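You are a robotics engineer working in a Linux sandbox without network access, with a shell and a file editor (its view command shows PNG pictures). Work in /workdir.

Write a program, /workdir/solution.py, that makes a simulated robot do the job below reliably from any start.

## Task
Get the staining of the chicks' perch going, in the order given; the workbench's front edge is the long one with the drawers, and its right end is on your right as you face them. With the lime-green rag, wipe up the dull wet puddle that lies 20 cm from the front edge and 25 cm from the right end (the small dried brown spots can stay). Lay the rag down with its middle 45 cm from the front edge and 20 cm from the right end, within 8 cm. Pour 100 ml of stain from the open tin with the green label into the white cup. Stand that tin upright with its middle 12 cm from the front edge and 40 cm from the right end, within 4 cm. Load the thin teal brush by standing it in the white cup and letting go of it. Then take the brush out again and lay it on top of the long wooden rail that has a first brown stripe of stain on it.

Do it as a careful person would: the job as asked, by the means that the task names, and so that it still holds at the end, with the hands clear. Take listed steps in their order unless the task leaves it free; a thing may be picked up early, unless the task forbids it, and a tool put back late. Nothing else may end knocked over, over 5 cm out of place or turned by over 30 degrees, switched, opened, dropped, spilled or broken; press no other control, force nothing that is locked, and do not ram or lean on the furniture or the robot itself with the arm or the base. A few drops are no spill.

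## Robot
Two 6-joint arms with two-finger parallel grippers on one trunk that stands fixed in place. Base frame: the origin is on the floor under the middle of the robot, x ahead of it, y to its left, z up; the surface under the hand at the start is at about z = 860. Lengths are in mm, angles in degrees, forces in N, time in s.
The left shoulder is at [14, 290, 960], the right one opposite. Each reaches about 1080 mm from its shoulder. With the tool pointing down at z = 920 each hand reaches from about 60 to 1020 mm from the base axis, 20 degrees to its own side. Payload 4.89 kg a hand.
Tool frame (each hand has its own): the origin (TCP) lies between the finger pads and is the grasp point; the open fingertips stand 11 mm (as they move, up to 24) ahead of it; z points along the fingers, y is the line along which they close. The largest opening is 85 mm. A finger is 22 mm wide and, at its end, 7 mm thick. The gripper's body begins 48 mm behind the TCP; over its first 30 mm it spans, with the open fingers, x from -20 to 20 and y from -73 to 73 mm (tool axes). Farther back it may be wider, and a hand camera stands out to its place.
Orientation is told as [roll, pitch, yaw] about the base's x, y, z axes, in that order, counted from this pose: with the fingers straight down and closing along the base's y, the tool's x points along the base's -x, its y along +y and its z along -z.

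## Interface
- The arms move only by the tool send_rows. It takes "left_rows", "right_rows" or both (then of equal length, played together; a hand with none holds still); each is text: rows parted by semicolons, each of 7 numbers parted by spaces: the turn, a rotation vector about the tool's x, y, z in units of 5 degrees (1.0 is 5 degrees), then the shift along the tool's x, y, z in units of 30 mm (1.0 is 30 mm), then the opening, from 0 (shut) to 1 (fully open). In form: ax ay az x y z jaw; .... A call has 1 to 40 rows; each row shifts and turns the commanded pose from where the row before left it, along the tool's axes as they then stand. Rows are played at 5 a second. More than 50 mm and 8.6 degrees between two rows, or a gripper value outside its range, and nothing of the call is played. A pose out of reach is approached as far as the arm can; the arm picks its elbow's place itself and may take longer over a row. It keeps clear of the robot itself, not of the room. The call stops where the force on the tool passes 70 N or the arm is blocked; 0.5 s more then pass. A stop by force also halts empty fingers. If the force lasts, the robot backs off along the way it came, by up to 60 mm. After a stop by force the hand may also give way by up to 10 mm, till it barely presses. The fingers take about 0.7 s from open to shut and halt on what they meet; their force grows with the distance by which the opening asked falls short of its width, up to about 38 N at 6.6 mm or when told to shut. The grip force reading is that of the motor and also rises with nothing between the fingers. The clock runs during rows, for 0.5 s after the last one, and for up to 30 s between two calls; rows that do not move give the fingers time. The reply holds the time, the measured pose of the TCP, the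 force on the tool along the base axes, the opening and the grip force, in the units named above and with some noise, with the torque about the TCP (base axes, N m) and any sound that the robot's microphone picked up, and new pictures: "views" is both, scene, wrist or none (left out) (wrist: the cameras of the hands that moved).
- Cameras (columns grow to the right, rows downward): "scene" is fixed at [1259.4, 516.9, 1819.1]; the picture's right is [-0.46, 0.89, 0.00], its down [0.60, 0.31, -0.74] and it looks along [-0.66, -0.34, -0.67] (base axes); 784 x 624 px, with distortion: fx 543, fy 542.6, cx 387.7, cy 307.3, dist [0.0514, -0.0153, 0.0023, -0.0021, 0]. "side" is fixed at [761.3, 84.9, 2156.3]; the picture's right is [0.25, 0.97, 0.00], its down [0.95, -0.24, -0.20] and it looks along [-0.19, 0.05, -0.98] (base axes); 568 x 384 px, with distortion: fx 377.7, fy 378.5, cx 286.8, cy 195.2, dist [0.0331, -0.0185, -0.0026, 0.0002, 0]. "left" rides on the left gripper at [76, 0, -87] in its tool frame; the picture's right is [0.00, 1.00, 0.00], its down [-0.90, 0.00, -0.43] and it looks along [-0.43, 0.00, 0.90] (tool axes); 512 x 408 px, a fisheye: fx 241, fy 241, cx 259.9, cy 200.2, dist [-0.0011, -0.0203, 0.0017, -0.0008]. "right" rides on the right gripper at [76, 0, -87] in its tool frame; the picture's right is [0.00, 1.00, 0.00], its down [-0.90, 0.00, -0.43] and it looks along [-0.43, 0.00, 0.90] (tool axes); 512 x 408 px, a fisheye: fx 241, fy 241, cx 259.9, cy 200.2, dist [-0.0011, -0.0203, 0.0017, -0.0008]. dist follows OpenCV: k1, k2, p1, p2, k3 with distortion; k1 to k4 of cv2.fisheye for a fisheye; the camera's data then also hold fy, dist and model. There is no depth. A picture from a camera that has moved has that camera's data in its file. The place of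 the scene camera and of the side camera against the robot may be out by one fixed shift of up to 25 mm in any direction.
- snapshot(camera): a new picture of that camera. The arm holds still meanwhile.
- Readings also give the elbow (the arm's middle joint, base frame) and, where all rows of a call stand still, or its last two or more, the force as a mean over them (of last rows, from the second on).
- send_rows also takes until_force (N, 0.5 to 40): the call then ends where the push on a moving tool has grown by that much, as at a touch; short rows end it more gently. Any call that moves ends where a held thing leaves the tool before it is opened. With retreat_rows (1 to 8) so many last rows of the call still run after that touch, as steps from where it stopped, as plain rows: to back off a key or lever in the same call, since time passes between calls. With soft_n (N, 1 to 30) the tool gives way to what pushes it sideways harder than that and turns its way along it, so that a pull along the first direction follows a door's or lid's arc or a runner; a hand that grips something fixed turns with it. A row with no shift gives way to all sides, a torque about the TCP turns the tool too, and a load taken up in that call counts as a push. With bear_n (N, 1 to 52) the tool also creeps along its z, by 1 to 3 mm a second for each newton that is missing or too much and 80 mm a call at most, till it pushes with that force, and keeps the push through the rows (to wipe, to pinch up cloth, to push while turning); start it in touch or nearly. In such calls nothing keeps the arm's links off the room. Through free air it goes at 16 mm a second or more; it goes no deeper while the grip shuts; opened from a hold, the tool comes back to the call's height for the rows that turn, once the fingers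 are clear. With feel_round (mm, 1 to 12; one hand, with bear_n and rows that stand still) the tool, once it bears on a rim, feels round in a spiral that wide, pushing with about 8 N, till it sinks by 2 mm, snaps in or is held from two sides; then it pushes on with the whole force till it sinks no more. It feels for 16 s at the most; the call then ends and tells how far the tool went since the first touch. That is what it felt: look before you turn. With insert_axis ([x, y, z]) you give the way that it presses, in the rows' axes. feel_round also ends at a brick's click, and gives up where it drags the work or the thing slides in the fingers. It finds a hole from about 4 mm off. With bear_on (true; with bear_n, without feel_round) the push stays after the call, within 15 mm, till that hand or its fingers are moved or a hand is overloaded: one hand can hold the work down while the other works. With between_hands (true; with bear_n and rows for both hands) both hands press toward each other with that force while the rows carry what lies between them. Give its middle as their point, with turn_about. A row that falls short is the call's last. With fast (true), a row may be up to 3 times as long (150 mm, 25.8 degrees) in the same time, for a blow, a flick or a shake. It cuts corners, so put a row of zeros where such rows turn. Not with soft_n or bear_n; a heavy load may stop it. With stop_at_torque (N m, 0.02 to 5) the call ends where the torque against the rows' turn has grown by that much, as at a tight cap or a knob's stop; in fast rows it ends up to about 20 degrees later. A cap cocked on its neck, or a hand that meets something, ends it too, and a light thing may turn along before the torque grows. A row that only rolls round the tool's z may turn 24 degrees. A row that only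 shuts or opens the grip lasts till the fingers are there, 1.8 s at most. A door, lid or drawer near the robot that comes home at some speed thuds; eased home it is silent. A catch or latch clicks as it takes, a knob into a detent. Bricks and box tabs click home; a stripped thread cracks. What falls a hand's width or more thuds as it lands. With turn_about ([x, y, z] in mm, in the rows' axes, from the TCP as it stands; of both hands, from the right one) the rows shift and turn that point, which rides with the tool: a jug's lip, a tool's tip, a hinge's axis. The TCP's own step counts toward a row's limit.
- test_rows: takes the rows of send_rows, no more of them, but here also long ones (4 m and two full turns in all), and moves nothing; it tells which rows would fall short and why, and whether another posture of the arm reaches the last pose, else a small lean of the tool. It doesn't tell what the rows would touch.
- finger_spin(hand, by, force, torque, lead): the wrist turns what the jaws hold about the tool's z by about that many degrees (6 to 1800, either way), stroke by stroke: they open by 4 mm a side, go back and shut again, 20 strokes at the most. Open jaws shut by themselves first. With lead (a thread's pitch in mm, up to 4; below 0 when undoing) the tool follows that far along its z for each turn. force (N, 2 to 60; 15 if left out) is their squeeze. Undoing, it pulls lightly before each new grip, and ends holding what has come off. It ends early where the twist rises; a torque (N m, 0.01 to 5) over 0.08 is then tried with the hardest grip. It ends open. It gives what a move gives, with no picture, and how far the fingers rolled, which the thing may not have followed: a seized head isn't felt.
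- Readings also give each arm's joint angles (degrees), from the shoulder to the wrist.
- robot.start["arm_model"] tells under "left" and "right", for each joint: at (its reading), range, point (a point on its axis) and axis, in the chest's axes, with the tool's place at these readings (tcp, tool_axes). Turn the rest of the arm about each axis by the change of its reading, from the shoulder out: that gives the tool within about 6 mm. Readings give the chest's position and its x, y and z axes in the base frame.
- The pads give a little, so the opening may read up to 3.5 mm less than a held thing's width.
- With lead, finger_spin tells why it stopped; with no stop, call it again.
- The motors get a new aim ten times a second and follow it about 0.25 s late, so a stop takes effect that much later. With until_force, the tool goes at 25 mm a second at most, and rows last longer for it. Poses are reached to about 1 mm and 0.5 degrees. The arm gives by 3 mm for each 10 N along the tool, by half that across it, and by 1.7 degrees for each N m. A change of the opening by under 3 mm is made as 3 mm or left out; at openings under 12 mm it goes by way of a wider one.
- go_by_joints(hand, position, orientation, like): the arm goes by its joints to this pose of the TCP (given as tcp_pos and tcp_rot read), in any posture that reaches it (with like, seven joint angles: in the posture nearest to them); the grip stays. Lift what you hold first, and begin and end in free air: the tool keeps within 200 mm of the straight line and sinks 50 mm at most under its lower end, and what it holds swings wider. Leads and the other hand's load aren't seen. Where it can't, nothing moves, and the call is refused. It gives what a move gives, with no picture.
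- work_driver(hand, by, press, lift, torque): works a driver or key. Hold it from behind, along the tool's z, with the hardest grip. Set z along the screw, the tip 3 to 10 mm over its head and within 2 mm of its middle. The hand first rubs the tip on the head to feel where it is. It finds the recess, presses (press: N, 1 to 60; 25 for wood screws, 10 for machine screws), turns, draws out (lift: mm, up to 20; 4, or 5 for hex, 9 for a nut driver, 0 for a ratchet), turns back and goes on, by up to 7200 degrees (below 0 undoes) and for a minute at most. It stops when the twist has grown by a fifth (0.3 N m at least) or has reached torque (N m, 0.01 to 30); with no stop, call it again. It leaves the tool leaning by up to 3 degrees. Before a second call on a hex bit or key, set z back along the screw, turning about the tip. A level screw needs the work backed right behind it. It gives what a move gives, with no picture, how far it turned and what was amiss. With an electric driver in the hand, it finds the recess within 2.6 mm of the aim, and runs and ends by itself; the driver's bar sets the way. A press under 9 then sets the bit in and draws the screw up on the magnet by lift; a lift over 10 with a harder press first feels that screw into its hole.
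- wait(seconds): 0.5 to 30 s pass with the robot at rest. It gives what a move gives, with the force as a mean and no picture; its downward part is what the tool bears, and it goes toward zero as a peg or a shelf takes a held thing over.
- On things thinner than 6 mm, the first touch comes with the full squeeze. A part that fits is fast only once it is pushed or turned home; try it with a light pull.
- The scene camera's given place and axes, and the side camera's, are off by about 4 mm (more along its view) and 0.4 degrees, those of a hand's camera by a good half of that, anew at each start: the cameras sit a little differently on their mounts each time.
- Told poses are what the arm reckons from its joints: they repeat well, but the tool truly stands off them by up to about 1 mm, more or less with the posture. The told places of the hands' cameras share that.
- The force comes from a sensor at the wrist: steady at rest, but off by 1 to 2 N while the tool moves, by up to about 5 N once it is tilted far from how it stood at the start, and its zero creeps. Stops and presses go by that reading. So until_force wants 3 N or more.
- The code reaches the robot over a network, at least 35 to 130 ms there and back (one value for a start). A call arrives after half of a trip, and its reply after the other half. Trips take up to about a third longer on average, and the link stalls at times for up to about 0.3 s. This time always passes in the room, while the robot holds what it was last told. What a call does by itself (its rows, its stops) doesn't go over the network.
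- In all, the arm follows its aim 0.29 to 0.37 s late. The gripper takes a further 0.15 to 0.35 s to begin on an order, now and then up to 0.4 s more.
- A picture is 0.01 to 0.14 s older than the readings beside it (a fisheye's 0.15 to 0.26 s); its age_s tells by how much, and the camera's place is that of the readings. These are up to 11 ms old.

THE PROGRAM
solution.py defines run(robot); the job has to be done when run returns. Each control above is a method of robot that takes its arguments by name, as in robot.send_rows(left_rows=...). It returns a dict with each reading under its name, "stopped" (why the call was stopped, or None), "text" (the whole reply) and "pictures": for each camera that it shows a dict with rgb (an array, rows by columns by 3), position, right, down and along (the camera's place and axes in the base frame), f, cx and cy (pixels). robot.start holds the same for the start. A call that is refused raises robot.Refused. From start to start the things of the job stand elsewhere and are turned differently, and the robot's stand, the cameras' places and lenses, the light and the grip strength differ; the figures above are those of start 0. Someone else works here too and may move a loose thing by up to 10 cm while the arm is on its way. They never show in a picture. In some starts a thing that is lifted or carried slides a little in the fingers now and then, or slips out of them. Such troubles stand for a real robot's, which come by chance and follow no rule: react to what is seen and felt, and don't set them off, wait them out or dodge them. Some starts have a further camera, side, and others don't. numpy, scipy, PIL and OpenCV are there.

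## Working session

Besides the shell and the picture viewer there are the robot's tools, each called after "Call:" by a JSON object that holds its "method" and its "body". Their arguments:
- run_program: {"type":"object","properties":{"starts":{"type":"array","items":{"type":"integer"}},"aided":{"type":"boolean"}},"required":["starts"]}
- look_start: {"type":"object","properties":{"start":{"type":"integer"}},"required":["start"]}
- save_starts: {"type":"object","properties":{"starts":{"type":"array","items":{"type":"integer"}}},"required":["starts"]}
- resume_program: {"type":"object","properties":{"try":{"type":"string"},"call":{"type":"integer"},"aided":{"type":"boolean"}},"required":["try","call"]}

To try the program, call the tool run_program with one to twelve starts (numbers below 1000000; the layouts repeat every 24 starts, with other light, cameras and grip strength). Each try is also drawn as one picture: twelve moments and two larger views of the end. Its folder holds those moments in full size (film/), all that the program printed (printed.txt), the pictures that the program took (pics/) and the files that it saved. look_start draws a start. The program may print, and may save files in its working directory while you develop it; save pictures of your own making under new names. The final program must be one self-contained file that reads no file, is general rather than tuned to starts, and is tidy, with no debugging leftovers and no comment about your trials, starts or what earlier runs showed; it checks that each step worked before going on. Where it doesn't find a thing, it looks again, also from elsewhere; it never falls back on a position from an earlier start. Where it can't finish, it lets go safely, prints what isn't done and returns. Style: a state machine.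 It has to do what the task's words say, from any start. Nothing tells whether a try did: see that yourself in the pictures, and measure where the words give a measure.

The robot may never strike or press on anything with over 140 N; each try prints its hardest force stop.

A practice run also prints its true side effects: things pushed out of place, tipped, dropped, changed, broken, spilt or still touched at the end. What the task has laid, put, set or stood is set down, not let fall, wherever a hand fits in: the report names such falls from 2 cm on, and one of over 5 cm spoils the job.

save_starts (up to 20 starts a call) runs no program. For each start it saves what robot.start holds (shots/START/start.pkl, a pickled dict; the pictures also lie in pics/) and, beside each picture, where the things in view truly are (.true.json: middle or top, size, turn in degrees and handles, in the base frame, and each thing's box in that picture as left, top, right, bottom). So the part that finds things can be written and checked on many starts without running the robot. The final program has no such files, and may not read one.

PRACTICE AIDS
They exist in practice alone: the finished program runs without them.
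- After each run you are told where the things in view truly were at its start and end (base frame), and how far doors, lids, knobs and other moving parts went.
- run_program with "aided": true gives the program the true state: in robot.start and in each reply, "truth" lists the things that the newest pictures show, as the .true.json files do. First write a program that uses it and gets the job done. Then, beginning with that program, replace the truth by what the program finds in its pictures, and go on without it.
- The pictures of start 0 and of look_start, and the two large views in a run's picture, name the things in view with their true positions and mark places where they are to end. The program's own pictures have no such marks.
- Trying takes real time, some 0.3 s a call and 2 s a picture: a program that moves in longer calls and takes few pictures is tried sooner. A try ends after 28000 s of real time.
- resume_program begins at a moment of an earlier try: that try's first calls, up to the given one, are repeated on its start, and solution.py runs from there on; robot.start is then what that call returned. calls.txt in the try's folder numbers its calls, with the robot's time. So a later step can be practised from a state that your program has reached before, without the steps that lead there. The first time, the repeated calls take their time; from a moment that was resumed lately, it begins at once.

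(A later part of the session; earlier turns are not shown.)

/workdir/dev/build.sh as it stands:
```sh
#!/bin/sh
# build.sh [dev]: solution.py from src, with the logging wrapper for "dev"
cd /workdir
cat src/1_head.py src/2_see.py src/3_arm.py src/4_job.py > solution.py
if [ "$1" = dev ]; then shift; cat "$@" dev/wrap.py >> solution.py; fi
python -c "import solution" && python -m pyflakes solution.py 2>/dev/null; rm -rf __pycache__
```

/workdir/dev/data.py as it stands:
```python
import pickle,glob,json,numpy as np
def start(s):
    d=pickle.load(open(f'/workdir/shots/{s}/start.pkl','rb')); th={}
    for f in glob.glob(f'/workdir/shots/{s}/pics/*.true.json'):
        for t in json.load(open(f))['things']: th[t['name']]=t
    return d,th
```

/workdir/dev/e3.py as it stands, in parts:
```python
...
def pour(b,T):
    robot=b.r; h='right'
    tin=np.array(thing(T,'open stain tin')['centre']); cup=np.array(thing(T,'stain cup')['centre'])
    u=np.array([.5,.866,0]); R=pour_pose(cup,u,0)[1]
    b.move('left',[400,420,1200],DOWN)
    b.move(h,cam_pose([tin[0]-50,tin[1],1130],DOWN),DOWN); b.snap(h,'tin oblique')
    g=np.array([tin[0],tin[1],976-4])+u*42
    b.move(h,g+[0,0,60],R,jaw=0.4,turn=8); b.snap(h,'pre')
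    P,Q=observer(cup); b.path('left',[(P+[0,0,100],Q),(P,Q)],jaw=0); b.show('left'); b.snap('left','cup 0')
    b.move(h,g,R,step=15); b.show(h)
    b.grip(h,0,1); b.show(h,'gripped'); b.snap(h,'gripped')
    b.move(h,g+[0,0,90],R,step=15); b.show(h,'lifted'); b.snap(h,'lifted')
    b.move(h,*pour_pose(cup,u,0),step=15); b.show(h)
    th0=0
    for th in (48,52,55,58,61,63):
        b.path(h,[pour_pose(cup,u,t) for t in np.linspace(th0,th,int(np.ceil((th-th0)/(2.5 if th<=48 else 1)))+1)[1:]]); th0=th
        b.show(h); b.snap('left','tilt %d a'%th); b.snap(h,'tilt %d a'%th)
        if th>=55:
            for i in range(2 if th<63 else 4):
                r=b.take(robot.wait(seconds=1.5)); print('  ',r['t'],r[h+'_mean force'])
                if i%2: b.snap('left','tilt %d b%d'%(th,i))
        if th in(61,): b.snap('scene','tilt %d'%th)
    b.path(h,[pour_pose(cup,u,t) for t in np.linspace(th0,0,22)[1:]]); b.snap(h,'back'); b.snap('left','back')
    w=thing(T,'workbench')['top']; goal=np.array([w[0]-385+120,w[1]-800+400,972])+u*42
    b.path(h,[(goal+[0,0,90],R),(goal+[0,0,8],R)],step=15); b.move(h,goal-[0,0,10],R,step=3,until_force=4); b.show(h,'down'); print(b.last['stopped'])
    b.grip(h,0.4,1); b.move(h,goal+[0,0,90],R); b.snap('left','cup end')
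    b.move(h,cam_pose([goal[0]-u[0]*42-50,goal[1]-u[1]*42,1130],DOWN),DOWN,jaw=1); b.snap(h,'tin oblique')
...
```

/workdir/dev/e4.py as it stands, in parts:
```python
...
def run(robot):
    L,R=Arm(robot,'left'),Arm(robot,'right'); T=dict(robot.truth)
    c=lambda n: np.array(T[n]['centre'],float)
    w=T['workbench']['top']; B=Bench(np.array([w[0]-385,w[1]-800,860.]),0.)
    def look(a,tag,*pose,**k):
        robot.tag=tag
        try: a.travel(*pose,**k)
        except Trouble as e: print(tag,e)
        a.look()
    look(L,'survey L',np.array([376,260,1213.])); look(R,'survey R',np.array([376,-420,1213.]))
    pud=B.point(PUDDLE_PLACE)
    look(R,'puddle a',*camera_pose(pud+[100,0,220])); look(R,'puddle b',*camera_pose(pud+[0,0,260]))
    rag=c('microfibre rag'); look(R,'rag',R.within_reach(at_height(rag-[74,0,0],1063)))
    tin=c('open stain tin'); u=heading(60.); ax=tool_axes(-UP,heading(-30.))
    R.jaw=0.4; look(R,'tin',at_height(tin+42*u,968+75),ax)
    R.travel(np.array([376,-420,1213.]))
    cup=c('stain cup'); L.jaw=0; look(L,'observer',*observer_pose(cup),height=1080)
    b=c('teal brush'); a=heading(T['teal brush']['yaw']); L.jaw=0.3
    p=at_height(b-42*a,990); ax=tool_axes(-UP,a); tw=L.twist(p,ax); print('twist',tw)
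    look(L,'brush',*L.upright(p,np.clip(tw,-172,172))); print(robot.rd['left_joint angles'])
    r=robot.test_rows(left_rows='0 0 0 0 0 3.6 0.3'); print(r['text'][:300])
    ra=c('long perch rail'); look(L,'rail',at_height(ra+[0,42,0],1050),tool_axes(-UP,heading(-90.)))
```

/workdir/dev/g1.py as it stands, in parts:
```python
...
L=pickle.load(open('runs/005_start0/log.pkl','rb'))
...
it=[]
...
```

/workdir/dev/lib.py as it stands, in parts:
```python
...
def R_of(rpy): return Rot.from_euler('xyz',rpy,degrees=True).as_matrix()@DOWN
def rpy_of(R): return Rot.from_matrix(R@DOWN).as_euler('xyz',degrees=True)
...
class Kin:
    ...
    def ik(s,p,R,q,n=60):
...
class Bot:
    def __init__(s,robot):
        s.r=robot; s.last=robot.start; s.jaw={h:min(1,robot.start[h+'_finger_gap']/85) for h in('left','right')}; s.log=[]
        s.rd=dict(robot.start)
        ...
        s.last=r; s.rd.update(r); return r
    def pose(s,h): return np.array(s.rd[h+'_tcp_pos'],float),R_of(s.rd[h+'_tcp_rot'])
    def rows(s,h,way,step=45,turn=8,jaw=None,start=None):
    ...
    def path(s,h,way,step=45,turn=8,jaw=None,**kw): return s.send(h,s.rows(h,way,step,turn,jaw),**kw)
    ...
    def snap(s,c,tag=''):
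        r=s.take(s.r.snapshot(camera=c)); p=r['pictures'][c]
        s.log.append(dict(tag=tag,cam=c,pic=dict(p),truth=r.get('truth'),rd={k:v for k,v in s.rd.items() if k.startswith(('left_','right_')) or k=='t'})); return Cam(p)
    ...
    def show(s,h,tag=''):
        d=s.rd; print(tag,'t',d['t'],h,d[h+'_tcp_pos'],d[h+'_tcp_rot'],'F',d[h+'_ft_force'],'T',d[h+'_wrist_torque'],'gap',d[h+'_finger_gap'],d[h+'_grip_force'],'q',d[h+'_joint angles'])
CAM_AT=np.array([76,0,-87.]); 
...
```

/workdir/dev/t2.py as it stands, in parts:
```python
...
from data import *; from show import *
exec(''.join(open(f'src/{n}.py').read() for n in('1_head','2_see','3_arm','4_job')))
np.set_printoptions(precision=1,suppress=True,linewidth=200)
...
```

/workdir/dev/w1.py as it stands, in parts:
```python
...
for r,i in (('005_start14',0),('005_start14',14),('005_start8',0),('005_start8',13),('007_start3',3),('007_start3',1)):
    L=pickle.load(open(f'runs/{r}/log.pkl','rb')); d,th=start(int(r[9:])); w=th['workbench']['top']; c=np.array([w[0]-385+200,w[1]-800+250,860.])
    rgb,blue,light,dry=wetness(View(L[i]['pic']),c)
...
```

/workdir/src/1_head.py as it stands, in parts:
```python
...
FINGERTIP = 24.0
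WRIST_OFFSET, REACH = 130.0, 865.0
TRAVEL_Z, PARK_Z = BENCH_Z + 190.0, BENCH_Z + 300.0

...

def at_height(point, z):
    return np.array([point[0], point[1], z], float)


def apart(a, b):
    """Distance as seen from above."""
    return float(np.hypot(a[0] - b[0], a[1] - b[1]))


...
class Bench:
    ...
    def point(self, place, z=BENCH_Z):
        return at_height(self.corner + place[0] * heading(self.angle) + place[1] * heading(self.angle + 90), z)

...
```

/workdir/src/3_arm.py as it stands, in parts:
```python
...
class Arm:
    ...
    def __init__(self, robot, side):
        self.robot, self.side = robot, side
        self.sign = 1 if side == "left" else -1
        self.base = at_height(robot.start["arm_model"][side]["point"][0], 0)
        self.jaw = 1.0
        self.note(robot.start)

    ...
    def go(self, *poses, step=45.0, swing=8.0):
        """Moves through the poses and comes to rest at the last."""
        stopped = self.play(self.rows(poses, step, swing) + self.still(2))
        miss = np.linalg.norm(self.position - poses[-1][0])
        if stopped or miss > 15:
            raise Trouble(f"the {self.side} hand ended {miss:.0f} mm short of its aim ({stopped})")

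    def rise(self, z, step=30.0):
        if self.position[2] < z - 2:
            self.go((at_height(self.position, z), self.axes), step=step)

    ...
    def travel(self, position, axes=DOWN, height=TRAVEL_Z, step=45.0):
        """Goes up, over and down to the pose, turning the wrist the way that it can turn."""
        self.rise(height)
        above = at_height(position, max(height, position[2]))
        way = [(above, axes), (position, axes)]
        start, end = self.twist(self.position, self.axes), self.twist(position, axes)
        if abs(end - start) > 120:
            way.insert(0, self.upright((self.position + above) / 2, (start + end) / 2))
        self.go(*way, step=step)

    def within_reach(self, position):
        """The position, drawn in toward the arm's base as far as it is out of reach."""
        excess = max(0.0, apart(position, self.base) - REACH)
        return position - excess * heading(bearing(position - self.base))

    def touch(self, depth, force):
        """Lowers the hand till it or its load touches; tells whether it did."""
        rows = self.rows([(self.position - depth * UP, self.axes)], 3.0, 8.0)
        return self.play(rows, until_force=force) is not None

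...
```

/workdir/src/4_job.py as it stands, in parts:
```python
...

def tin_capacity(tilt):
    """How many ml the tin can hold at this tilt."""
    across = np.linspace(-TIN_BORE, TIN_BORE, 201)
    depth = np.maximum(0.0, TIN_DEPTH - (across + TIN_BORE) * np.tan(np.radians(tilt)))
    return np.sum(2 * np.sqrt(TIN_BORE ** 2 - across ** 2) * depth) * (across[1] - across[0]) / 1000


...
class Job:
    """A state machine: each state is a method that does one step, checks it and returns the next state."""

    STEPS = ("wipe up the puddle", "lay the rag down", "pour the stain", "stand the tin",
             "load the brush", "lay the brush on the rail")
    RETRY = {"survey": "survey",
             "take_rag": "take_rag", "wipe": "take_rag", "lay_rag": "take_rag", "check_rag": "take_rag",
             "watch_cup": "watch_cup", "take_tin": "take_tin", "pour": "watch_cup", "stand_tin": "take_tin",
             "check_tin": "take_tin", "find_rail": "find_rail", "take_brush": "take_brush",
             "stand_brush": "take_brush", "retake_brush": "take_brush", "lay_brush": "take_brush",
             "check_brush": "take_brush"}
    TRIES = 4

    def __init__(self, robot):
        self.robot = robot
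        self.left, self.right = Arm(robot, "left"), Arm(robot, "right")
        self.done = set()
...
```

```bash
cd /workdir && cat > dev/fake.py <<'E'
import sys,time,pickle,io,contextlib; sys.path.insert(0,'dev')
from data import *
import lib
G={}
exec(''.join(open(f'src/{n}.py').read() for n in('1_head','2_see','3_arm','4_job')),G)
np.set_printoptions(precision=0,suppress=True,linewidth=200)
Rot=lib.Rot
class Fake:
    class Refused(Exception): pass
    def __init__(s,d):
        s.start=d; s.t=0; s.bad={}; s.n=0; s.pics=0
        s.P={h:np.array(d[h+'_tcp_pos']) for h in('left','right')}; s.R={h:lib.R_of(d[h+'_tcp_rot']) for h in s.P}; s.jaw={h:1 for h in s.P}
        s.K={h:lib.Kin(d['arm_model'][h]) for h in s.P}; s.q={h:np.array(d[h+'_joint angles']) for h in s.P}; s.maxtilt=0; s.ext={}
    def reply(s,st=None):
        r=dict(stopped=st,t=s.t)
        for h in s.P: r.update({h+'_tcp_pos':s.P[h],h+'_tcp_rot':lib.rpy_of(s.R[h]),h+'_finger_gap':max(5,85*s.jaw[h]),h+'_mean force':[0,0,0],h+'_ft_force':[0,0,0],h+'_wrist_torque':[0,0,0]})
        return r
    def state(s):
        f=sys._getframe(); last=None
        while f and f.f_code.co_name!='work': last=f.f_code.co_name; f=f.f_back
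        return last
    def send_rows(s,**k):
        h='left' if 'left_rows' in k else 'right'; s.n+=1; rows=np.array([list(map(float,r.split())) for r in k[h+'_rows'].split(';')]); assert len(rows)<=40
        st=s.state(); cut=k.get('until_force') and not(st=='take_tin')
        for r in rows[:int(len(rows)*.75) if cut else None]:
            assert np.linalg.norm(r[:3])*5<=8.6 and np.linalg.norm(r[3:6])*30<=50,r
            s.P[h]=s.P[h]+s.R[h]@r[3:6]*30; s.R[h]=s.R[h]@Rot.from_rotvec(np.radians(r[:3]*5)).as_matrix(); s.jaw[h]=r[6]; s.t+=.2
            if np.abs(r[:6]).max()>0:
                s.q[h],e=s.K[h].ik(s.P[h],s.R[h],s.q[h],12); q=s.q[h]
                if e>0.01: s.bad[(st,h)]=(round(e*300),s.P[h].copy(),q.copy())
                if q[3]<20 or q[3]>158 or abs(q[5])<20 or abs(q[5])>160: s.ext[(st,h)]=q.copy()
        s.t+=.6
        s.maxtilt=max(s.maxtilt,np.degrees(np.arccos(min(1,-s.R['right'][2,2]))))
        return s.reply('touch' if cut else None)
    def wait(s,seconds): s.t+=seconds; return s.reply()
    def snapshot(s,camera): s.pics+=1; return dict(pictures={camera:s.start['pictures'][camera]})
for sd in map(int,sys.argv[1:]) if sys.argv[1:] else range(24):
    d,th=start(sd); F=Fake(d); c=lambda n,z: G['at_height'](th[n]['centre'],z); w=th['workbench']['top']; B=G['Bench'](np.array([w[0]-385,w[1]-800,860.]),0.); H=G['heading']
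    a=H(th['teal brush']['yaw']); cup=c('stain cup',932); f=H(G['bearing'](np.array([60,420,0])-cup)); ra=c('long perch rail',898); rw=H(th['long perch rail']['yaw'])
    G.update(find_bench=lambda v:B, wet_points=lambda v,m:np.zeros((0,3)), find_rag=lambda v,b: B.point((450,200)) if F.state()=='check_rag' else c('microfibre rag',868),
      find_tin=lambda v,n,h,*a: B.point((120,400),976) if F.state()=='check_tin' else c('open stain tin',976), find_cup=lambda v,n,h: cup,
      find_level=lambda v,c: 892+max(0,330-G['tin_capacity'](F.maxtilt))/5.7, find_rail=lambda v,n,a:(ra,rw),
      find_lying_brush=lambda v,b,z:(ra,rw) if z>880 else (c('teal brush',865)+33*a,a), find_standing_brush=lambda v,c:(G['at_height'](cup,866.5)+35*f,-f*.743+[0,0,.669]),
      find_held_brush=lambda *a:(np.array([141.,0,16]),np.array([1.,0,0])), find_held_tin=lambda *a:(np.array([0,42.,-8]),np.eye(3)))
    o=io.StringIO()
    with contextlib.redirect_stdout(o): G['run'](F)
    print(sd,'t %.0f calls %d pics %d'%(F.t,F.n,F.pics),[l for l in o.getvalue().splitlines() if not l.startswith('  ')],F.bad,F.ext)
E
time python dev/fake.py 2>&1 | cut -c1-420
```

```text
0 t 234 calls 80 pics 57 ['Poured 98 ml.', 'The job is done.'] {} {}
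1 t 241 calls 80 pics 57 ['Poured 98 ml.', 'The job is done.'] {} {}
2 t 236 calls 80 pics 57 ['Poured 98 ml.', 'The job is done.'] {('wipe', 'right'): (304, array([ 510., -280.,  886.]), array([-141.,  -95.,    0.,   98.,  -19.,   81.,  175.])), ('lay_rag', 'right'): (197, array([ 760., -330., 1080.]), array([-160.,  -54.,    0.,    2.,  -66.,   85.,  175.])), ('check_rag', 'right'): (133, array([ 686., -330., 1065.]), array([-160.,  -76.,    0.,   25.,  -51.,   90.,  175.])), ('take
3 t 235 calls 80 pics 57 ['Poured 98 ml.', 'The job is done.'] {} {}
4 t 237 calls 80 pics 57 ['Poured 98 ml.', 'The job is done.'] {} {}
5 t 238 calls 79 pics 57 ['Poured 98 ml.', 'The job is done.'] {} {}
6 t 234 calls 80 pics 57 ['Poured 98 ml.', 'The job is done.'] {} {}
7 t 236 calls 80 pics 57 ['Poured 98 ml.', 'The job is done.'] {('wipe', 'right'): (1203, array([ 510., -380.,  886.]), array([-157.,  -36.,    0.,    2.,  -66.,  -89.,   23.])), ('lay_rag', 'right'): (1241, array([ 760., -430., 1080.]), array([-170.,  -13.,    0.,    2.,  -66.,  -90.,   10.])), ('check_rag', 'right'): (1206, array([ 686., -430., 1065.]), array([-168.,  -19.,    0.,    2.,  -66.,  -88.,   13.])), ('t
8 t 233 calls 79 pics 57 ['Poured 98 ml.', 'The job is done.'] {('take_rag', 'right'): (8, array([ 898., -262., 1065.]), array([ 2., 65.,  0.,  2., 65., 90.,  2.])), ('wipe', 'right'): (302, array([ 560., -180.,  886.]), array([-137.,  -95.,    0.,   78.,  -32.,   83.,  175.])), ('lay_rag', 'right'): (462, array([ 810., -230., 1080.]), array([-153.,  -52.,    0.,   10.,  -62.,   81.,  175.])), ('check_rag', 'right'):
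9 t 237 calls 80 pics 57 ['Poured 98 ml.', 'The job is done.'] {} {}
10 t 234 calls 80 pics 57 ['Poured 98 ml.', 'The job is done.'] {('wipe', 'right'): (293, array([ 560., -230.,  886.]), array([-141.,  -95.,    0.,   83.,  -29.,   83.,  175.])), ('lay_rag', 'right'): (437, array([ 810., -280., 1080.]), array([-157.,  -53.,    0.,    8.,  -62.,   82.,  175.])), ('check_rag', 'right'): (287, array([ 736., -280., 1065.]), array([-155.,  -63.,    0.,   12.,  -59.,   85.,  175.])), ('tak
11 t 237 calls 80 pics 57 ['Poured 98 ml.', 'The job is done.'] {} {}
12 t 235 calls 80 pics 57 ['Poured 98 ml.', 'The job is done.'] {} {}
13 t 234 calls 80 pics 57 ['Poured 98 ml.', 'The job is done.'] {} {}
14 t 234 calls 80 pics 57 ['Poured 98 ml.', 'The job is done.'] {('wipe', 'right'): (264, array([ 560., -330.,  886.]), array([-151.,  -95.,    0.,   90.,  -25.,   84.,  175.])), ('lay_rag', 'right'): (270, array([ 810., -380., 1080.]), array([-165.,  -41.,    0.,    2.,  -66.,   85.,  175.])), ('check_rag', 'right'): (119, array([ 736., -380., 1065.]), array([-165.,  -55.,    0.,    2.,  -66.,   88.,  175.])), ('tak
15 t 237 calls 80 pics 57 ['Poured 98 ml.', 'The job is done.'] {} {}
16 t 235 calls 80 pics 57 ['Poured 98 ml.', 'The job is done.'] {} {}
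17 t 234 calls 80 pics 57 ['Poured 98 ml.', 'The job is done.'] {} {}
18 t 236 calls 80 pics 57 ['Poured 98 ml.', 'The job is done.'] {} {}
19 t 242 calls 80 pics 57 ['Poured 98 ml.', 'The job is done.'] {} {}
20 t 237 calls 80 pics 57 ['Poured 98 ml.', 'The job is done.'] {} {}
21 t 236 calls 80 pics 57 ['Poured 98 ml.', 'The job is done.'] {('wipe', 'right'): (211, array([ 510., -380.,  886.]), array([-158.,  -95.,    0.,  101.,  -19.,   90., -158.])), ('lay_rag', 'right'): (145, array([ 760., -430., 1080.]), array([-170.,  -47.,    0.,    2.,  -66.,   90., -170.])), ('check_rag', 'right'): (75, array([ 689., -403., 1064.]), array([-167.,  -62.,    0.,    2.,  -63.,   92., -167.])), ('take
22 t 240 calls 80 pics 57 ['Poured 98 ml.', 'The job is done.'] {} {}
23 t 237 calls 80 pics 57 ['Poured 98 ml.', 'The job is done.'] {} {}
real	0m11.522s
user	0m11.622s
sys	0m0.080s
```

```bash
cd /workdir && python - <<'E'
s=open('src/3_arm.py').read()
s=s.replace('''            self.go((at_height(self.position, z), self.axes), step=step)''','''            self.go((self.within_reach(at_height(self.position, z)), self.axes), step=step)''')
s=s.replace('''        above = at_height(position, max(height, position[2]))
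''','''        above = self.within_reach(at_height(position, max(height, position[2])))
''')
s=s.replace('''        """The position, drawn in toward the arm's base as far as it is out of reach."""
        excess = max(0.0, apart(position, self.base) - REACH)
''','''        """The position, drawn in toward the arm's base as far as the upright hand can't reach it."""
        stretch = np.sqrt(ARM_LENGTH ** 2 - (position[2] + WRIST_HEIGHT - SHOULDER_Z) ** 2) + WRIST_LENGTH
        excess = max(0.0, apart(position, self.base) - np.hypot(stretch, WRIST_OFFSET))
''')
open('src/3_arm.py','w').write(s)
s=open('src/1_head.py').read()
s=s.replace("WRIST_OFFSET, REACH = 130.0, 865.0\n","SHOULDER_Z, ARM_LENGTH = 960.0, 790.0\nWRIST_HEIGHT, WRIST_LENGTH, WRIST_OFFSET = 242.0, 100.0, 130.0\n")
open('src/1_head.py','w').write(s)
E
python dev/fake.py 2>&1 | cut -c1-420 | grep -v "done.'\] {} {}"; dev/build.sh dev
```

```text
(no output)
```

Call:
{"method": "run_program", "body": {"starts": [0,3,7,8,13,22], "aided": true}}

```text
start 0: the program ran to its end; ended at 266 s after 150 calls; force stops 0; side effects: none; picture: runs/008_start0/film.png
truly, at the start (base frame, mm): microfibre rag middle [822.0, -362.0, 863.0], its own corners [[688.0, -243.0, 863.0], [701.0, -486.0, 863.0], [947.0, -476.0, 863.0], [935.0, -232.0, 863.0]], 100% lying open; workbench top [595.0, 270.0, 860.0], turned -90.0 degrees; open stain tin middle [482.0, -95.0, 918.0], turned 155.0 degrees; stain cup middle [381.0, 47.0, 896.0], turned -104.0 degrees; teal brush middle [374.0, 336.0, 865.0], turned -164.0 degrees; long perch rail middle [540.0, 400.0, 879.0], turned -90.0 degrees; red brush middle [650.0, 130.0, 865.0], turned -86.0 degrees; wide paint brush middle [715.0,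 120.0, 868.0], turned -87.0 degrees
truly, at the end (base frame, mm): microfibre rag middle [662.0, -329.0, 883.0], its own corners [[597.0, -334.0, 863.0], [631.0, -345.0, 862.0], [721.0, -335.0, 867.0], [716.0, -315.0, 863.0]], 27% lying open; workbench top [595.0, 270.0, 860.0], turned -90.0 degrees; open stain tin middle [330.0, -133.0, 918.0], turned 153.0 degrees; stain cup middle [381.0, 47.0, 896.0], turned -104.0 degrees; teal brush middle [530.0, 410.0, 903.0], turned -92.0 degrees; long perch rail middle [540.0, 400.0, 879.0], turned -90.0 degrees; stirring stick middle [285.0, 620.0, 862.0], turned -90.0 degrees; sanding block middle [685.0, 370.0, 875.0], turned -96.0 degrees
truly, parts that move: right bench drawer slides from 0 (shut) to 330 (open) mm: 0 at the start, 0 to 0 on the way, 0 at the end; middle bench drawer slides from 0 (shut) to 330 (open) mm: 0 at the start, 0 to 0 on the way, 0 at the end; drill chuck turns from 0 (shut) to 360 (open) degrees: 0 at the start, 0 to 0 on the way, 0 at the end; drill trigger slides from 0 (shut) to 8 (open) mm: -0 at the start, -0 to -0 on the way, -0 at the end; drill direction switch slides from 0 (shut) to 8 (open) mm: 0 at the start, 0 to 0 on the way, 0 at the end
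  tilt 28.5 poured 0
  tilt 35.8 poured 0
  tilt 41.9 poured 0
  tilt 47.1 poured 0
  tilt 51.5 poured 7
  tilt 55.1 poured 43
  tilt 58.5 poured 90
  tilt 58.7 poured 96
  tilt 58.9 poured 101
Poured 101 ml.
The job is done.

start 3: the program ran to its end; ended at 333 s after 188 calls; force stops 0; side effects: none; picture: runs/008_start3/film.png
truly, at the start (base frame, mm): microfibre rag middle [822.0, -262.0, 863.0], its own corners [[688.0, -143.0, 863.0], [701.0, -387.0, 863.0], [947.0, -376.0, 863.0], [935.0, -133.0, 863.0]], 100% lying open; workbench top [595.0, 370.0, 860.0], turned -90.0 degrees; open stain tin middle [530.0, 10.0, 918.0], turned -90.0 degrees; stain cup middle [393.0, 123.0, 896.0], turned 57.0 degrees; teal brush middle [252.0, 268.0, 865.0], turned -116.0 degrees; long perch rail middle [540.0, 500.0, 879.0], turned -90.0 degrees; red brush middle [650.0, 230.0, 865.0], turned -86.0 degrees; wide paint brush middle [715.0, 220.0, 868.0], turned -87.0 degrees; sanding block middle [685.0, 470.0, 875.0], turned -96.0 degrees
truly, at the end (base frame, mm): microfibre rag middle [646.0, -249.0, 880.0], its own corners [[589.0, -238.0, 865.0], [632.0, -259.0, 863.0], [710.0, -239.0, 864.0], [660.0, -222.0, 863.0]], 32% lying open; workbench top [595.0, 370.0, 860.0], turned -90.0 degrees; open stain tin middle [328.0, -25.0, 918.0], turned -82.0 degrees; stain cup middle [393.0, 123.0, 896.0], turned 57.0 degrees; teal brush middle [511.0, 518.0, 903.0], turned -92.0 degrees; long perch rail middle [540.0, 500.0, 879.0], turned -90.0 degrees; stirring stick middle [285.0, 720.0, 862.0], turned -90.0 degrees; middle bench drawer middle [416.0, 370.0, 730.0], slid to 0.0 (shut 0.0, open 330.0); sanding block middle [685.0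, 470.0, 875.0], turned -96.0 degrees
truly, parts that move: middle bench drawer slides from 0 (shut) to 330 (open) mm: 0 at the start, 0 to 0 on the way, 0 at the end; right bench drawer slides from 0 (shut) to 330 (open) mm: 0 at the start, 0 to 0 on the way, 0 at the end; drill chuck turns from 0 (shut) to 360 (open) degrees: 0 at the start, 0 to 0 on the way, 0 at the end; left bench drawer slides from 0 (shut) to 330 (open) mm: 0 at the start, 0 to 0 on the way, 0 at the end; drill trigger slides from 0 (shut) to 8 (open) mm: -0 at the start, -0 to -0 on the way, -0 at the end
  tilt 28.5 poured 0
  tilt 35.8 poured 0
  tilt 41.9 poured -1
  tilt 47.1 poured 0
  tilt 51.5 poured 9
  tilt 55.1 poured 45
  tilt 58.5 poured 86
  tilt 59.0 poured 96
  tilt 59.1 poured 97
Poured 97 ml.
lay_brush: the left hand ended 1 mm short of its aim (stopped in row 10 (left hand): the held thing left the tool; the commanded pose is now the measured one)
take_brush: the brush is not where it was
take_brush: the brush is not where it was
take_brush: the brush is not where it was
take_brush: the brush is not where it was
Not done: lay the brush on the rail

start 7: the program ran to its end; ended at 277 s after 154 calls; force stops 0; side effects: none; picture: runs/008_start7/film.png
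truly, at the start (base frame, mm): microfibre rag middle [922.0, -462.0, 863.0], its own corners [[788.0, -343.0, 863.0], [801.0, -586.0, 863.0], [1047.0, -576.0, 863.0], [1035.0, -332.0, 863.0]], 100% lying open; workbench top [695.0, 170.0, 860.0], turned -90.0 degrees; open stain tin middle [630.0, -190.0, 918.0], turned -90.0 degrees; stain cup middle [425.0, -51.0, 896.0], turned 87.0 degrees; teal brush middle [382.0, 56.0, 865.0], turned -159.0 degrees; long perch rail middle [640.0, 300.0, 879.0], turned -90.0 degrees; red brush middle [750.0, 30.0, 865.0], turned -86.0 degrees; wide paint brush middle [815.0, 20.0, 868.0], turned -87.0 degrees; middle bench drawer middle [516.0, 170.0, 730.0], slid to 0.0 (shut 0.0, open 330.0)
truly, at the end (base frame, mm): microfibre rag middle [755.0, -398.0, 883.0], its own corners [[695.0, -382.0, 862.0], [735.0, -484.0, 863.0], [829.0, -401.0, 863.0], [804.0, -379.0, 863.0]], 27% lying open; workbench top [695.0, 170.0, 860.0], turned -90.0 degrees; open stain tin middle [424.0, -230.0, 918.0], turned -91.0 degrees; stain cup middle [425.0, -51.0, 896.0], turned 87.0 degrees; teal brush middle [629.0, 273.0, 903.0], turned 91.0 degrees; long perch rail middle [640.0, 300.0, 879.0], turned -90.0 degrees; stirring stick middle [385.0, 520.0, 862.0], turned -90.0 degrees
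truly, parts that move: middle bench drawer slides from 0 (shut) to 330 (open) mm: 0 at the start, 0 to 0 on the way, 0 at the end; right bench drawer slides from 0 (shut) to 330 (open) mm: 0 at the start, 0 to 0 on the way, 0 at the end; drill chuck turns from 0 (shut) to 360 (open) degrees: 0 at the start, 0 to 0 on the way, 0 at the end
  tilt 28.5 poured -1
  tilt 35.8 poured 0
  tilt 41.9 poured -1
  tilt 47.1 poured -1
  tilt 51.5 poured 10
  tilt 55.1 poured 47
  tilt 58.4 poured 85
  tilt 59.0 poured 91
  tilt 59.6 poured 94
  tilt 60.0 poured 99
Poured 99 ml.
The job is done.

start 8: the program ran to its end; ended at 341 s after 190 calls; force stops 0; side effects: none; picture: runs/008_start8/film.png
truly, at the start (base frame, mm): microfibre rag middle [972.0, -262.0, 863.0], its own corners [[838.0, -143.0, 863.0], [851.0, -387.0, 863.0], [1097.0, -376.0, 863.0], [1085.0, -133.0, 863.0]], 100% lying open; workbench top [745.0, 370.0, 860.0], turned -90.0 degrees; open stain tin middle [615.0, 16.0, 918.0], turned 25.0 degrees; stain cup middle [553.0, 189.0, 896.0], turned 48.0 degrees; teal brush middle [533.0, 402.0, 865.0], turned -152.0 degrees; long perch rail middle [690.0, 500.0, 879.0], turned -90.0 degrees
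truly, at the end (base frame, mm): microfibre rag middle [811.0, -229.0, 881.0], its own corners [[733.0, -200.0, 863.0], [751.0, -226.0, 862.0], [809.0, -269.0, 863.0], [803.0, -201.0, 863.0]], 27% lying open; workbench top [745.0, 370.0, 860.0], turned -90.0 degrees; open stain tin middle [478.0, -37.0, 918.0], turned 26.0 degrees; stain cup middle [554.0, 190.0, 896.0], turned 47.0 degrees; teal brush middle [680.0, 519.0, 903.0], turned -91.0 degrees; long perch rail middle [690.0, 500.0, 879.0], turned -90.0 degrees; stirring stick middle [435.0, 720.0, 862.0], turned -90.0 degrees
truly, parts that move: right bench drawer slides from 0 (shut) to 330 (open) mm: 0 at the start, 0 to 0 on the way, 0 at the end; middle bench drawer slides from 0 (shut) to 330 (open) mm: 0 at the start, 0 to 0 on the way, 0 at the end; left bench drawer slides from 0 (shut) to 330 (open) mm: 0 at the start, 0 to 0 on the way, 0 at the end; drill chuck turns from 0 (shut) to 360 (open) degrees: 0 at the start, 0 to 0 on the way, 0 at the end; drill trigger slides from 0 (shut) to 8 (open) mm: -0 at the start, -0 to -0 on the way, -0 at the end; drill direction switch slides from 0 (shut) to 8 (open) mm: 0 at the start, 0 to 0 on the way, 0 at the end
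check_rag: some of the puddle is left
  tilt 28.5 poured 0
  tilt 35.8 poured 0
  tilt 41.9 poured 0
  tilt 47.1 poured 0
  tilt 51.5 poured 9
  tilt 55.1 poured 45
  tilt 58.5 poured 84
  tilt 59.1 poured 95
  tilt 59.3 poured 97
  tilt 59.5 poured 98
Poured 97 ml.
take_brush: the fingers missed the brush
The job is done.

start 13: the program ran to its end; ended at 269 s after 156 calls; force stops 0; side effects: none; picture: runs/008_start13/film.png
truly, at the start (base frame, mm): microfibre rag middle [822.0, -262.0, 863.0], its own corners [[688.0, -143.0, 863.0], [701.0, -387.0, 863.0], [947.0, -376.0, 863.0], [935.0, -133.0, 863.0]], 100% lying open; workbench top [595.0, 370.0, 860.0], turned -90.0 degrees; open stain tin middle [493.0, -6.0, 918.0], turned 130.0 degrees; stain cup middle [427.0, 123.0, 896.0], turned 84.0 degrees; teal brush middle [334.0, 397.0, 865.0], turned -148.0 degrees; long perch rail middle [540.0, 500.0, 879.0], turned -90.0 degrees; red brush middle [650.0, 230.0, 865.0], turned -86.0 degrees
truly, at the end (base frame, mm): microfibre rag middle [666.0, -241.0, 883.0], its own corners [[688.0, -208.0, 863.0], [588.0, -262.0, 863.0], [710.0, -251.0, 863.0], [703.0, -217.0, 862.0]], 25% lying open; workbench top [595.0, 370.0, 860.0], turned -90.0 degrees; open stain tin middle [334.0, -26.0, 918.0], turned 129.0 degrees; stain cup middle [427.0, 123.0, 896.0], turned 84.0 degrees; teal brush middle [530.0, 504.0, 903.0], turned -91.0 degrees; long perch rail middle [540.0, 500.0, 879.0], turned -90.0 degrees; stirring stick middle [285.0, 720.0, 862.0], turned -90.0 degrees; middle bench drawer middle [416.0, 370.0, 730.0], slid to 0.0 (shut 0.0, open 330.0); sanding block middle [685.0, 470.0, 875.0], turned -96.0 degrees
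truly, parts that move: middle bench drawer slides from 0 (shut) to 330 (open) mm: 0 at the start, 0 to 0 on the way, 0 at the end; right bench drawer slides from 0 (shut) to 330 (open) mm: 0 at the start, 0 to 0 on the way, 0 at the end; left bench drawer slides from 0 (shut) to 330 (open) mm: 0 at the start, 0 to 0 on the way, 0 at the end; drill chuck turns from 0 (shut) to 360 (open) degrees: 0 at the start, 0 to 0 on the way, 0 at the end; drill trigger slides from 0 (shut) to 8 (open) mm: -0 at the start, -0 to -0 on the way, -0 at the end; drill direction switch slides from 0 (shut) to 8 (open) mm: 0 at the start, 0 to 0 on the way, 0 at the end
  tilt 28.5 poured 0
  tilt 35.8 poured 0
  tilt 41.9 poured -1
  tilt 47.1 poured 0
  tilt 51.5 poured 9
  tilt 55.1 poured 42
  tilt 58.5 poured 84
  tilt 59.0 poured 92
  tilt 59.5 poured 94
  tilt 60.0 poured 103
Poured 103 ml.
The job is done.

start 22: the program ran to its end; ended at 283 s after 155 calls; force stops 0; side effects: none; picture: runs/008_start22/film.png
truly, at the start (base frame, mm): microfibre rag middle [822.0, -362.0, 863.0], its own corners [[688.0, -243.0, 863.0], [701.0, -487.0, 863.0], [947.0, -476.0, 863.0], [935.0, -233.0, 863.0]], 100% lying open; workbench top [595.0, 270.0, 860.0], turned -90.0 degrees; open stain tin middle [505.0, -68.0, 918.0], turned -5.0 degrees; stain cup middle [409.0, 74.0, 896.0], turned -178.0 degrees; teal brush middle [331.0, 267.0, 865.0], turned -47.0 degrees; long perch rail middle [573.0, 405.0, 879.0], turned 91.0 degrees; red brush middle [650.0, 130.0, 865.0], turned -86.0 degrees; sanding block middle [685.0, 370.0, 875.0], turned -96.0 degrees; wide paint brush middle [715.0, 120.0, 868.0], turned -87.0 degrees
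truly, at the end (base frame, mm): microfibre rag middle [662.0, -323.0, 882.0], its own corners [[601.0, -307.0, 863.0], [645.0, -362.0, 862.0], [720.0, -340.0, 868.0], [667.0, -307.0, 862.0]], 30% lying open; workbench top [595.0, 270.0, 860.0], turned -90.0 degrees; open stain tin middle [331.0, -127.0, 918.0], turned -4.0 degrees; stain cup middle [409.0, 74.0, 896.0], turned -178.0 degrees; teal brush middle [559.0, 425.0, 903.0], turned -91.0 degrees; long perch rail middle [573.0, 405.0, 879.0], turned 91.0 degrees; stirring stick middle [285.0, 620.0, 862.0], turned -90.0 degrees; sanding block middle [685.0, 370.0, 875.0], turned -96.0 degrees
truly, parts that move: right bench drawer slides from 0 (shut) to 330 (open) mm: 0 at the start, 0 to 0 on the way, 0 at the end; middle bench drawer slides from 0 (shut) to 330 (open) mm: 0 at the start, 0 to 0 on the way, 0 at the end; drill chuck turns from 0 (shut) to 360 (open) degrees: 0 at the start, 0 to 0 on the way, 0 at the end; drill trigger slides from 0 (shut) to 8 (open) mm: -0 at the start, -0 to -0 on the way, -0 at the end; drill direction switch slides from 0 (shut) to 8 (open) mm: 0 at the start, 0 to 0 on the way, 0 at the end
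  tilt 28.5 poured 1
  tilt 35.8 poured 0
  tilt 41.9 poured 1
  tilt 47.1 poured 1
  tilt 51.5 poured 14
  tilt 55.1 poured 40
  tilt 58.5 poured 76
  tilt 59.8 poured 93
  tilt 60.0 poured 94
  tilt 60.4 poured 99
Poured 98 ml.
The job is done.
```

```bash
cd /workdir && cat > dev/calls.py <<'E'
import pickle,sys,numpy as np
r=sys.argv[1]; C=pickle.load(open(f'runs/{r}/calls.pkl','rb')); L={l['n']:(i,l) for i,l in enumerate(pickle.load(open(f'runs/{r}/log.pkl','rb')))}
a,b=int(sys.argv[2]),int(sys.argv[3]); name=sys.argv[4] if len(sys.argv)>4 else None; h='left'
for c in C:
    if c['side']: h=c['side'][0]
    if not a<=c['n']<=b: continue
    d=c['rd']
    if c['n'] in L:
        i,l=L[c['n']]; t=[v for k,v in l['truth'].items() if name and name in k]
        print(c['n'],'  pic',i,l['cam'],l['tag'],*[(x['centre'],x.get('yaw'),x.get('tilt')) for x in t])
    else: print(c['n'],d['t'],c['tag'],h[0],np.round(d[h+'_tcp_pos']).astype(int).tolist(),np.round(d[h+'_tcp_rot']).astype(int).tolist(),'gap',d[h+'_finger_gap'],d[h+'_grip_force'],'Fz',d[h+'_ft_force'][2],(c['stopped'] or '')[:70])
E
python dev/calls.py 008_start3 118 162 teal; echo; python dev/calls.py 008_start8 135 160 teal
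```

```text
118 205.6 take_brush/grip l [271, 302, 886] [0, 0, 64] gap 9.2 34.7 Fz -0.3 
119 207.8 take_brush/rise/go l [270, 301, 910] [0, 0, 64] gap 9.2 34.9 Fz -0.6 
120   pic 46 left take_brush ([254.0, 267.0, 890.0], -116.0, 1)
121 210.4 stand_brush/close_in/travel/rise/go l [270, 301, 1050] [0, 0, 64] gap 9.2 34.9 Fz 0.0 
122 214.8 stand_brush/close_in/travel/go l [444, 77, 1050] [0, -20, -42] gap 9.2 34.5 Fz -1.0 
123   pic 47 left stand_brush/close_in ([422.0, 96.0, 1018.0], 138.0, 20)
124 217.6 stand_brush/go l [446, 72, 1062] [0, -47, -42] gap 8.8 34.7 Fz -2.4 
125 220.9 stand_brush/go l [430, 87, 983] [0, -45, -42] gap 8.8 35.4 Fz -2.2 
126   pic 48 left stand_brush ([420.0, 96.0, 942.0], 138.0, 46)
127 222.6 stand_brush/release/grip l [430, 87, 983] [0, -45, -42] gap 34.0 0.1 Fz -2.1 
128 225.1 stand_brush/go l [398, 115, 1026] [0, -45, -42] gap 34.3 0.0 Fz -2.5 
129 228.2 stand_brush/wait l [398, 115, 1026] [0, -45, -42] gap 34.3 0.1 Fz -2.4 
130   pic 49 left retake_brush ([421.0, 96.0, 933.0], 137.0, 42)
131 230.5 retake_brush/go l [420, 99, 995] [0, -42, -45] gap 34.0 0.1 Fz -1.9 
132   pic 50 left retake_brush ([421.0, 96.0, 933.0], 137.0, 42)
133 232.9 retake_brush/go l [436, 81, 970] [0, -42, -45] gap 34.0 0.0 Fz -1.9 
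134 234.5 retake_brush/grip l [436, 81, 970] [-1, -42, -44] gap 8.8 34.4 Fz -0.9 
135   pic 51 left retake_brush ([420.0, 96.0, 933.0], 136.0, 42)
136 237.9 retake_brush/go l [448, 64, 1056] [0, -47, -45] gap 8.8 34.5 Fz -2.6 
137 240.5 retake_brush/wait l [448, 64, 1056] [0, -47, -45] gap 8.8 35.1 Fz -2.9 
138 244.2 retake_brush/go l [486, 27, 1034] [0, 0, -45] gap 8.8 34.5 Fz 0.1 
139   pic 52 left retake_brush ([457.0, 56.0, 1021.0], 135.0, 5)
140 246.0 lay_brush/travel/rise/go l [486, 27, 1050] [0, 0, -45] gap 8.8 34.8 Fz -0.2 
141 251.2 lay_brush/travel/go l [534, 557, 1049] [0, 0, 90] gap 8.8 35.0 Fz 0.4 
142   pic 53 left lay_brush ([534.0, 516.0, 1036.0], -90.0, 5)
143 253.5 lay_brush/go l [533, 557, 942] [0, 0, 90] gap 0.0 26.6 Fz 0.8 stopped in row 10 (left hand): the held thing left the tool; the comma
144 254.5 let_go/release/grip r [350, -420, 1160] [0, 0, 0] gap 34.0 0.0 Fz -0.2 
145 255.8 let_go/release/grip l [533, 557, 942] [0, 0, 90] gap 34.0 0.1 Fz 0.5 
146 258.2 let_go/rise/go l [533, 557, 1050] [0, 0, 90] gap 34.0 0.0 Fz 0.1 
147 262.1 take_brush/search/travel/go l [364, 373, 1210] [0, 0, 0] gap 25.8 0.0 Fz 0.2 
148   pic 54 left take_brush/search ([511.0, 518.0, 903.0], -92.0, 180)
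149 266.4 take_brush/close_in/travel/go l [533, 570, 990] [0, 0, 88] gap 25.8 0.1 Fz 0.5 
150   pic 55 left take_brush/close_in ([511.0, 518.0, 903.0], -92.0, 180)
151 268.8 take_brush/close_in/travel/rise/go l [533, 570, 1050] [0, 0, 88] gap 25.8 0.1 Fz -0.3 
152 270.7 take_brush/close_in/travel/go l [510, 552, 990] [0, 0, 88] gap 25.8 0.1 Fz 0.6 
153   pic 56 left take_brush/close_in ([511.0, 518.0, 903.0], -92.0, 180)
154 271.9 let_go/release/grip r [350, -420, 1160] [0, 0, 0] gap 34.0 0.1 Fz -0.4 
155 273.2 let_go/release/grip l [510, 552, 990] [0, 0, 88] gap 34.0 0.0 Fz 0.6 
156 275.4 let_go/rise/go l [510, 553, 1050] [0, 0, 88] gap 34.0 0.1 Fz 0.0 
157 279.3 take_brush/search/travel/go l [363, 373, 1210] [0, 0, 0] gap 25.8 0.1 Fz 0.1 
158   pic 57 left take_brush/search ([511.0, 518.0, 903.0], -92.0, 180)
159 283.6 take_brush/close_in/travel/go l [534, 570, 989] [0, 0, 87] gap 25.8 0.1 Fz 0.6 
160   pic 58 left take_brush/close_in ([511.0, 518.0, 903.0], -92.0, 180)
161 285.9 take_brush/close_in/travel/rise/go l [534, 570, 1050] [0, 0, 87] gap 25.8 0.0 Fz 0.1 
162 288.1 take_brush/close_in/travel/go l [509, 553, 990] [0, 0, 88] gap 25.8 0.0 Fz 0.1 

135 246.6 find_rail/search/travel/go l [507, 363, 1210] [0, 0, 0] gap 0.0 28.7 Fz -0.9 
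136   pic 47 left find_rail/search ([533.0, 402.0, 865.0], -152.0, 0)
137 250.1 take_brush/search/travel/go l [507, 363, 1210] [0, 0, 0] gap 26.0 0.1 Fz -1.2 
138   pic 48 left take_brush/search ([533.0, 402.0, 865.0], -152.0, 0)
139 252.9 take_brush/close_in/travel/go l [565, 422, 990] [0, 0, 29] gap 26.0 0.0 Fz 0.2 
140   pic 49 left take_brush/close_in ([533.0, 402.0, 865.0], -152.0, 0)
141 254.9 take_brush/go l [565, 422, 929] [0, 0, 28] gap 26.0 0.0 Fz 0.0 
142   pic 50 left take_brush ([505.0, 496.0, 865.0], -148.0, 0)
143 259.3 take_brush/touch l [565, 421, 883] [0, 0, 28] gap 26.0 0.1 Fz 1.3 stopped in row 19 (left hand): the force on the tool changed by as muc
144 261.0 take_brush/go l [565, 422, 885] [0, 0, 28] gap 26.0 0.1 Fz -0.2 
145 262.3 take_brush/grip l [565, 422, 885] [0, 0, 28] gap 0.0 29.0 Fz -0.6 
146 263.1 let_go/release/grip r [349, -420, 1159] [0, 0, 0] gap 34.0 0.1 Fz -0.1 
147 264.6 let_go/release/grip l [565, 422, 885] [0, 0, 28] gap 34.0 0.1 Fz -0.5 
148 267.2 let_go/rise/go l [565, 422, 1050] [0, 0, 28] gap 34.0 0.1 Fz -0.2 
149 269.5 take_brush/search/travel/go l [506, 363, 1210] [0, 0, 0] gap 26.0 0.0 Fz -0.5 
150   pic 51 left take_brush/search ([505.0, 496.0, 865.0], -148.0, 0)
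151 272.6 take_brush/close_in/travel/go l [538, 520, 990] [0, 0, 32] gap 26.0 0.0 Fz 0.8 
152   pic 52 left take_brush/close_in ([505.0, 496.0, 865.0], -148.0, 0)
153 274.6 take_brush/go l [536, 516, 931] [0, 0, 32] gap 26.0 0.0 Fz 0.8 
154   pic 53 left take_brush ([505.0, 496.0, 865.0], -148.0, 0)
155 279.1 take_brush/touch l [536, 516, 883] [0, 0, 32] gap 26.0 0.1 Fz 0.9 stopped in row 19 (left hand): the force on the tool changed by as muc
156 280.7 take_brush/go l [536, 517, 885] [0, 0, 32] gap 26.0 0.0 Fz 0.3 
157 282.2 take_brush/grip l [536, 517, 885] [0, 0, 32] gap 9.1 36.1 Fz -0.1 
158 284.3 take_brush/rise/go l [536, 517, 910] [0, 0, 32] gap 9.1 36.3 Fz -0.4 
159   pic 54 left take_brush ([504.0, 497.0, 890.0], -148.0, 0)
160 286.8 stand_brush/close_in/travel/rise/go l [536, 516, 1051] [0, 0, 32] gap 9.1 35.9 Fz -1.0 
```

```bash
cd /workdir && python dev/show.py 008_start8 | cut -c1-900; python dev/show.py 008_start3:52,53,55,56 008_start8:49,50,2,6,7,8,9,11
```

```text
008_start8 [(0, 'survey', 'right'), (1, 'survey', 'right'), (2, 'survey/look_for_wet', 'right'), (3, 'take_rag/search', 'right'), (4, 'take_rag/close_in', 'right'), (5, 'take_rag', 'right'), (6, 'check_rag/look_for_wet', 'right'), (7, 'take_rag/search', 'right'), (8, 'take_rag/close_in', 'right'), (9, 'take_rag', 'right'), (10, 'check_rag/look_for_wet', 'right'), (11, 'check_rag', 'right'), (12, 'watch_cup/seek_cup/search', 'left'), (13, 'watch_cup/close_in', 'left'), (14, 'watch_cup/read_level', 'left'), (15, 'take_tin/search', 'right'), (16, 'take_tin/close_in', 'right'), (17, 'take_tin', 'right'), (18, 'take_tin', 'right'), (19, 'pour', 'right'), (20, 'pour', 'left'), (21, 'pour/poured/read_level', 'left'), (22, 'pour', 'left'), (23, 'pour/poured/read_level', 'left'), (24, 'pour', 'left'),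 (25, 'pour/poured/read_level', 'left'), (26, 'pour', 'left'), (27, 'pour/poured/read_level', 'le
```

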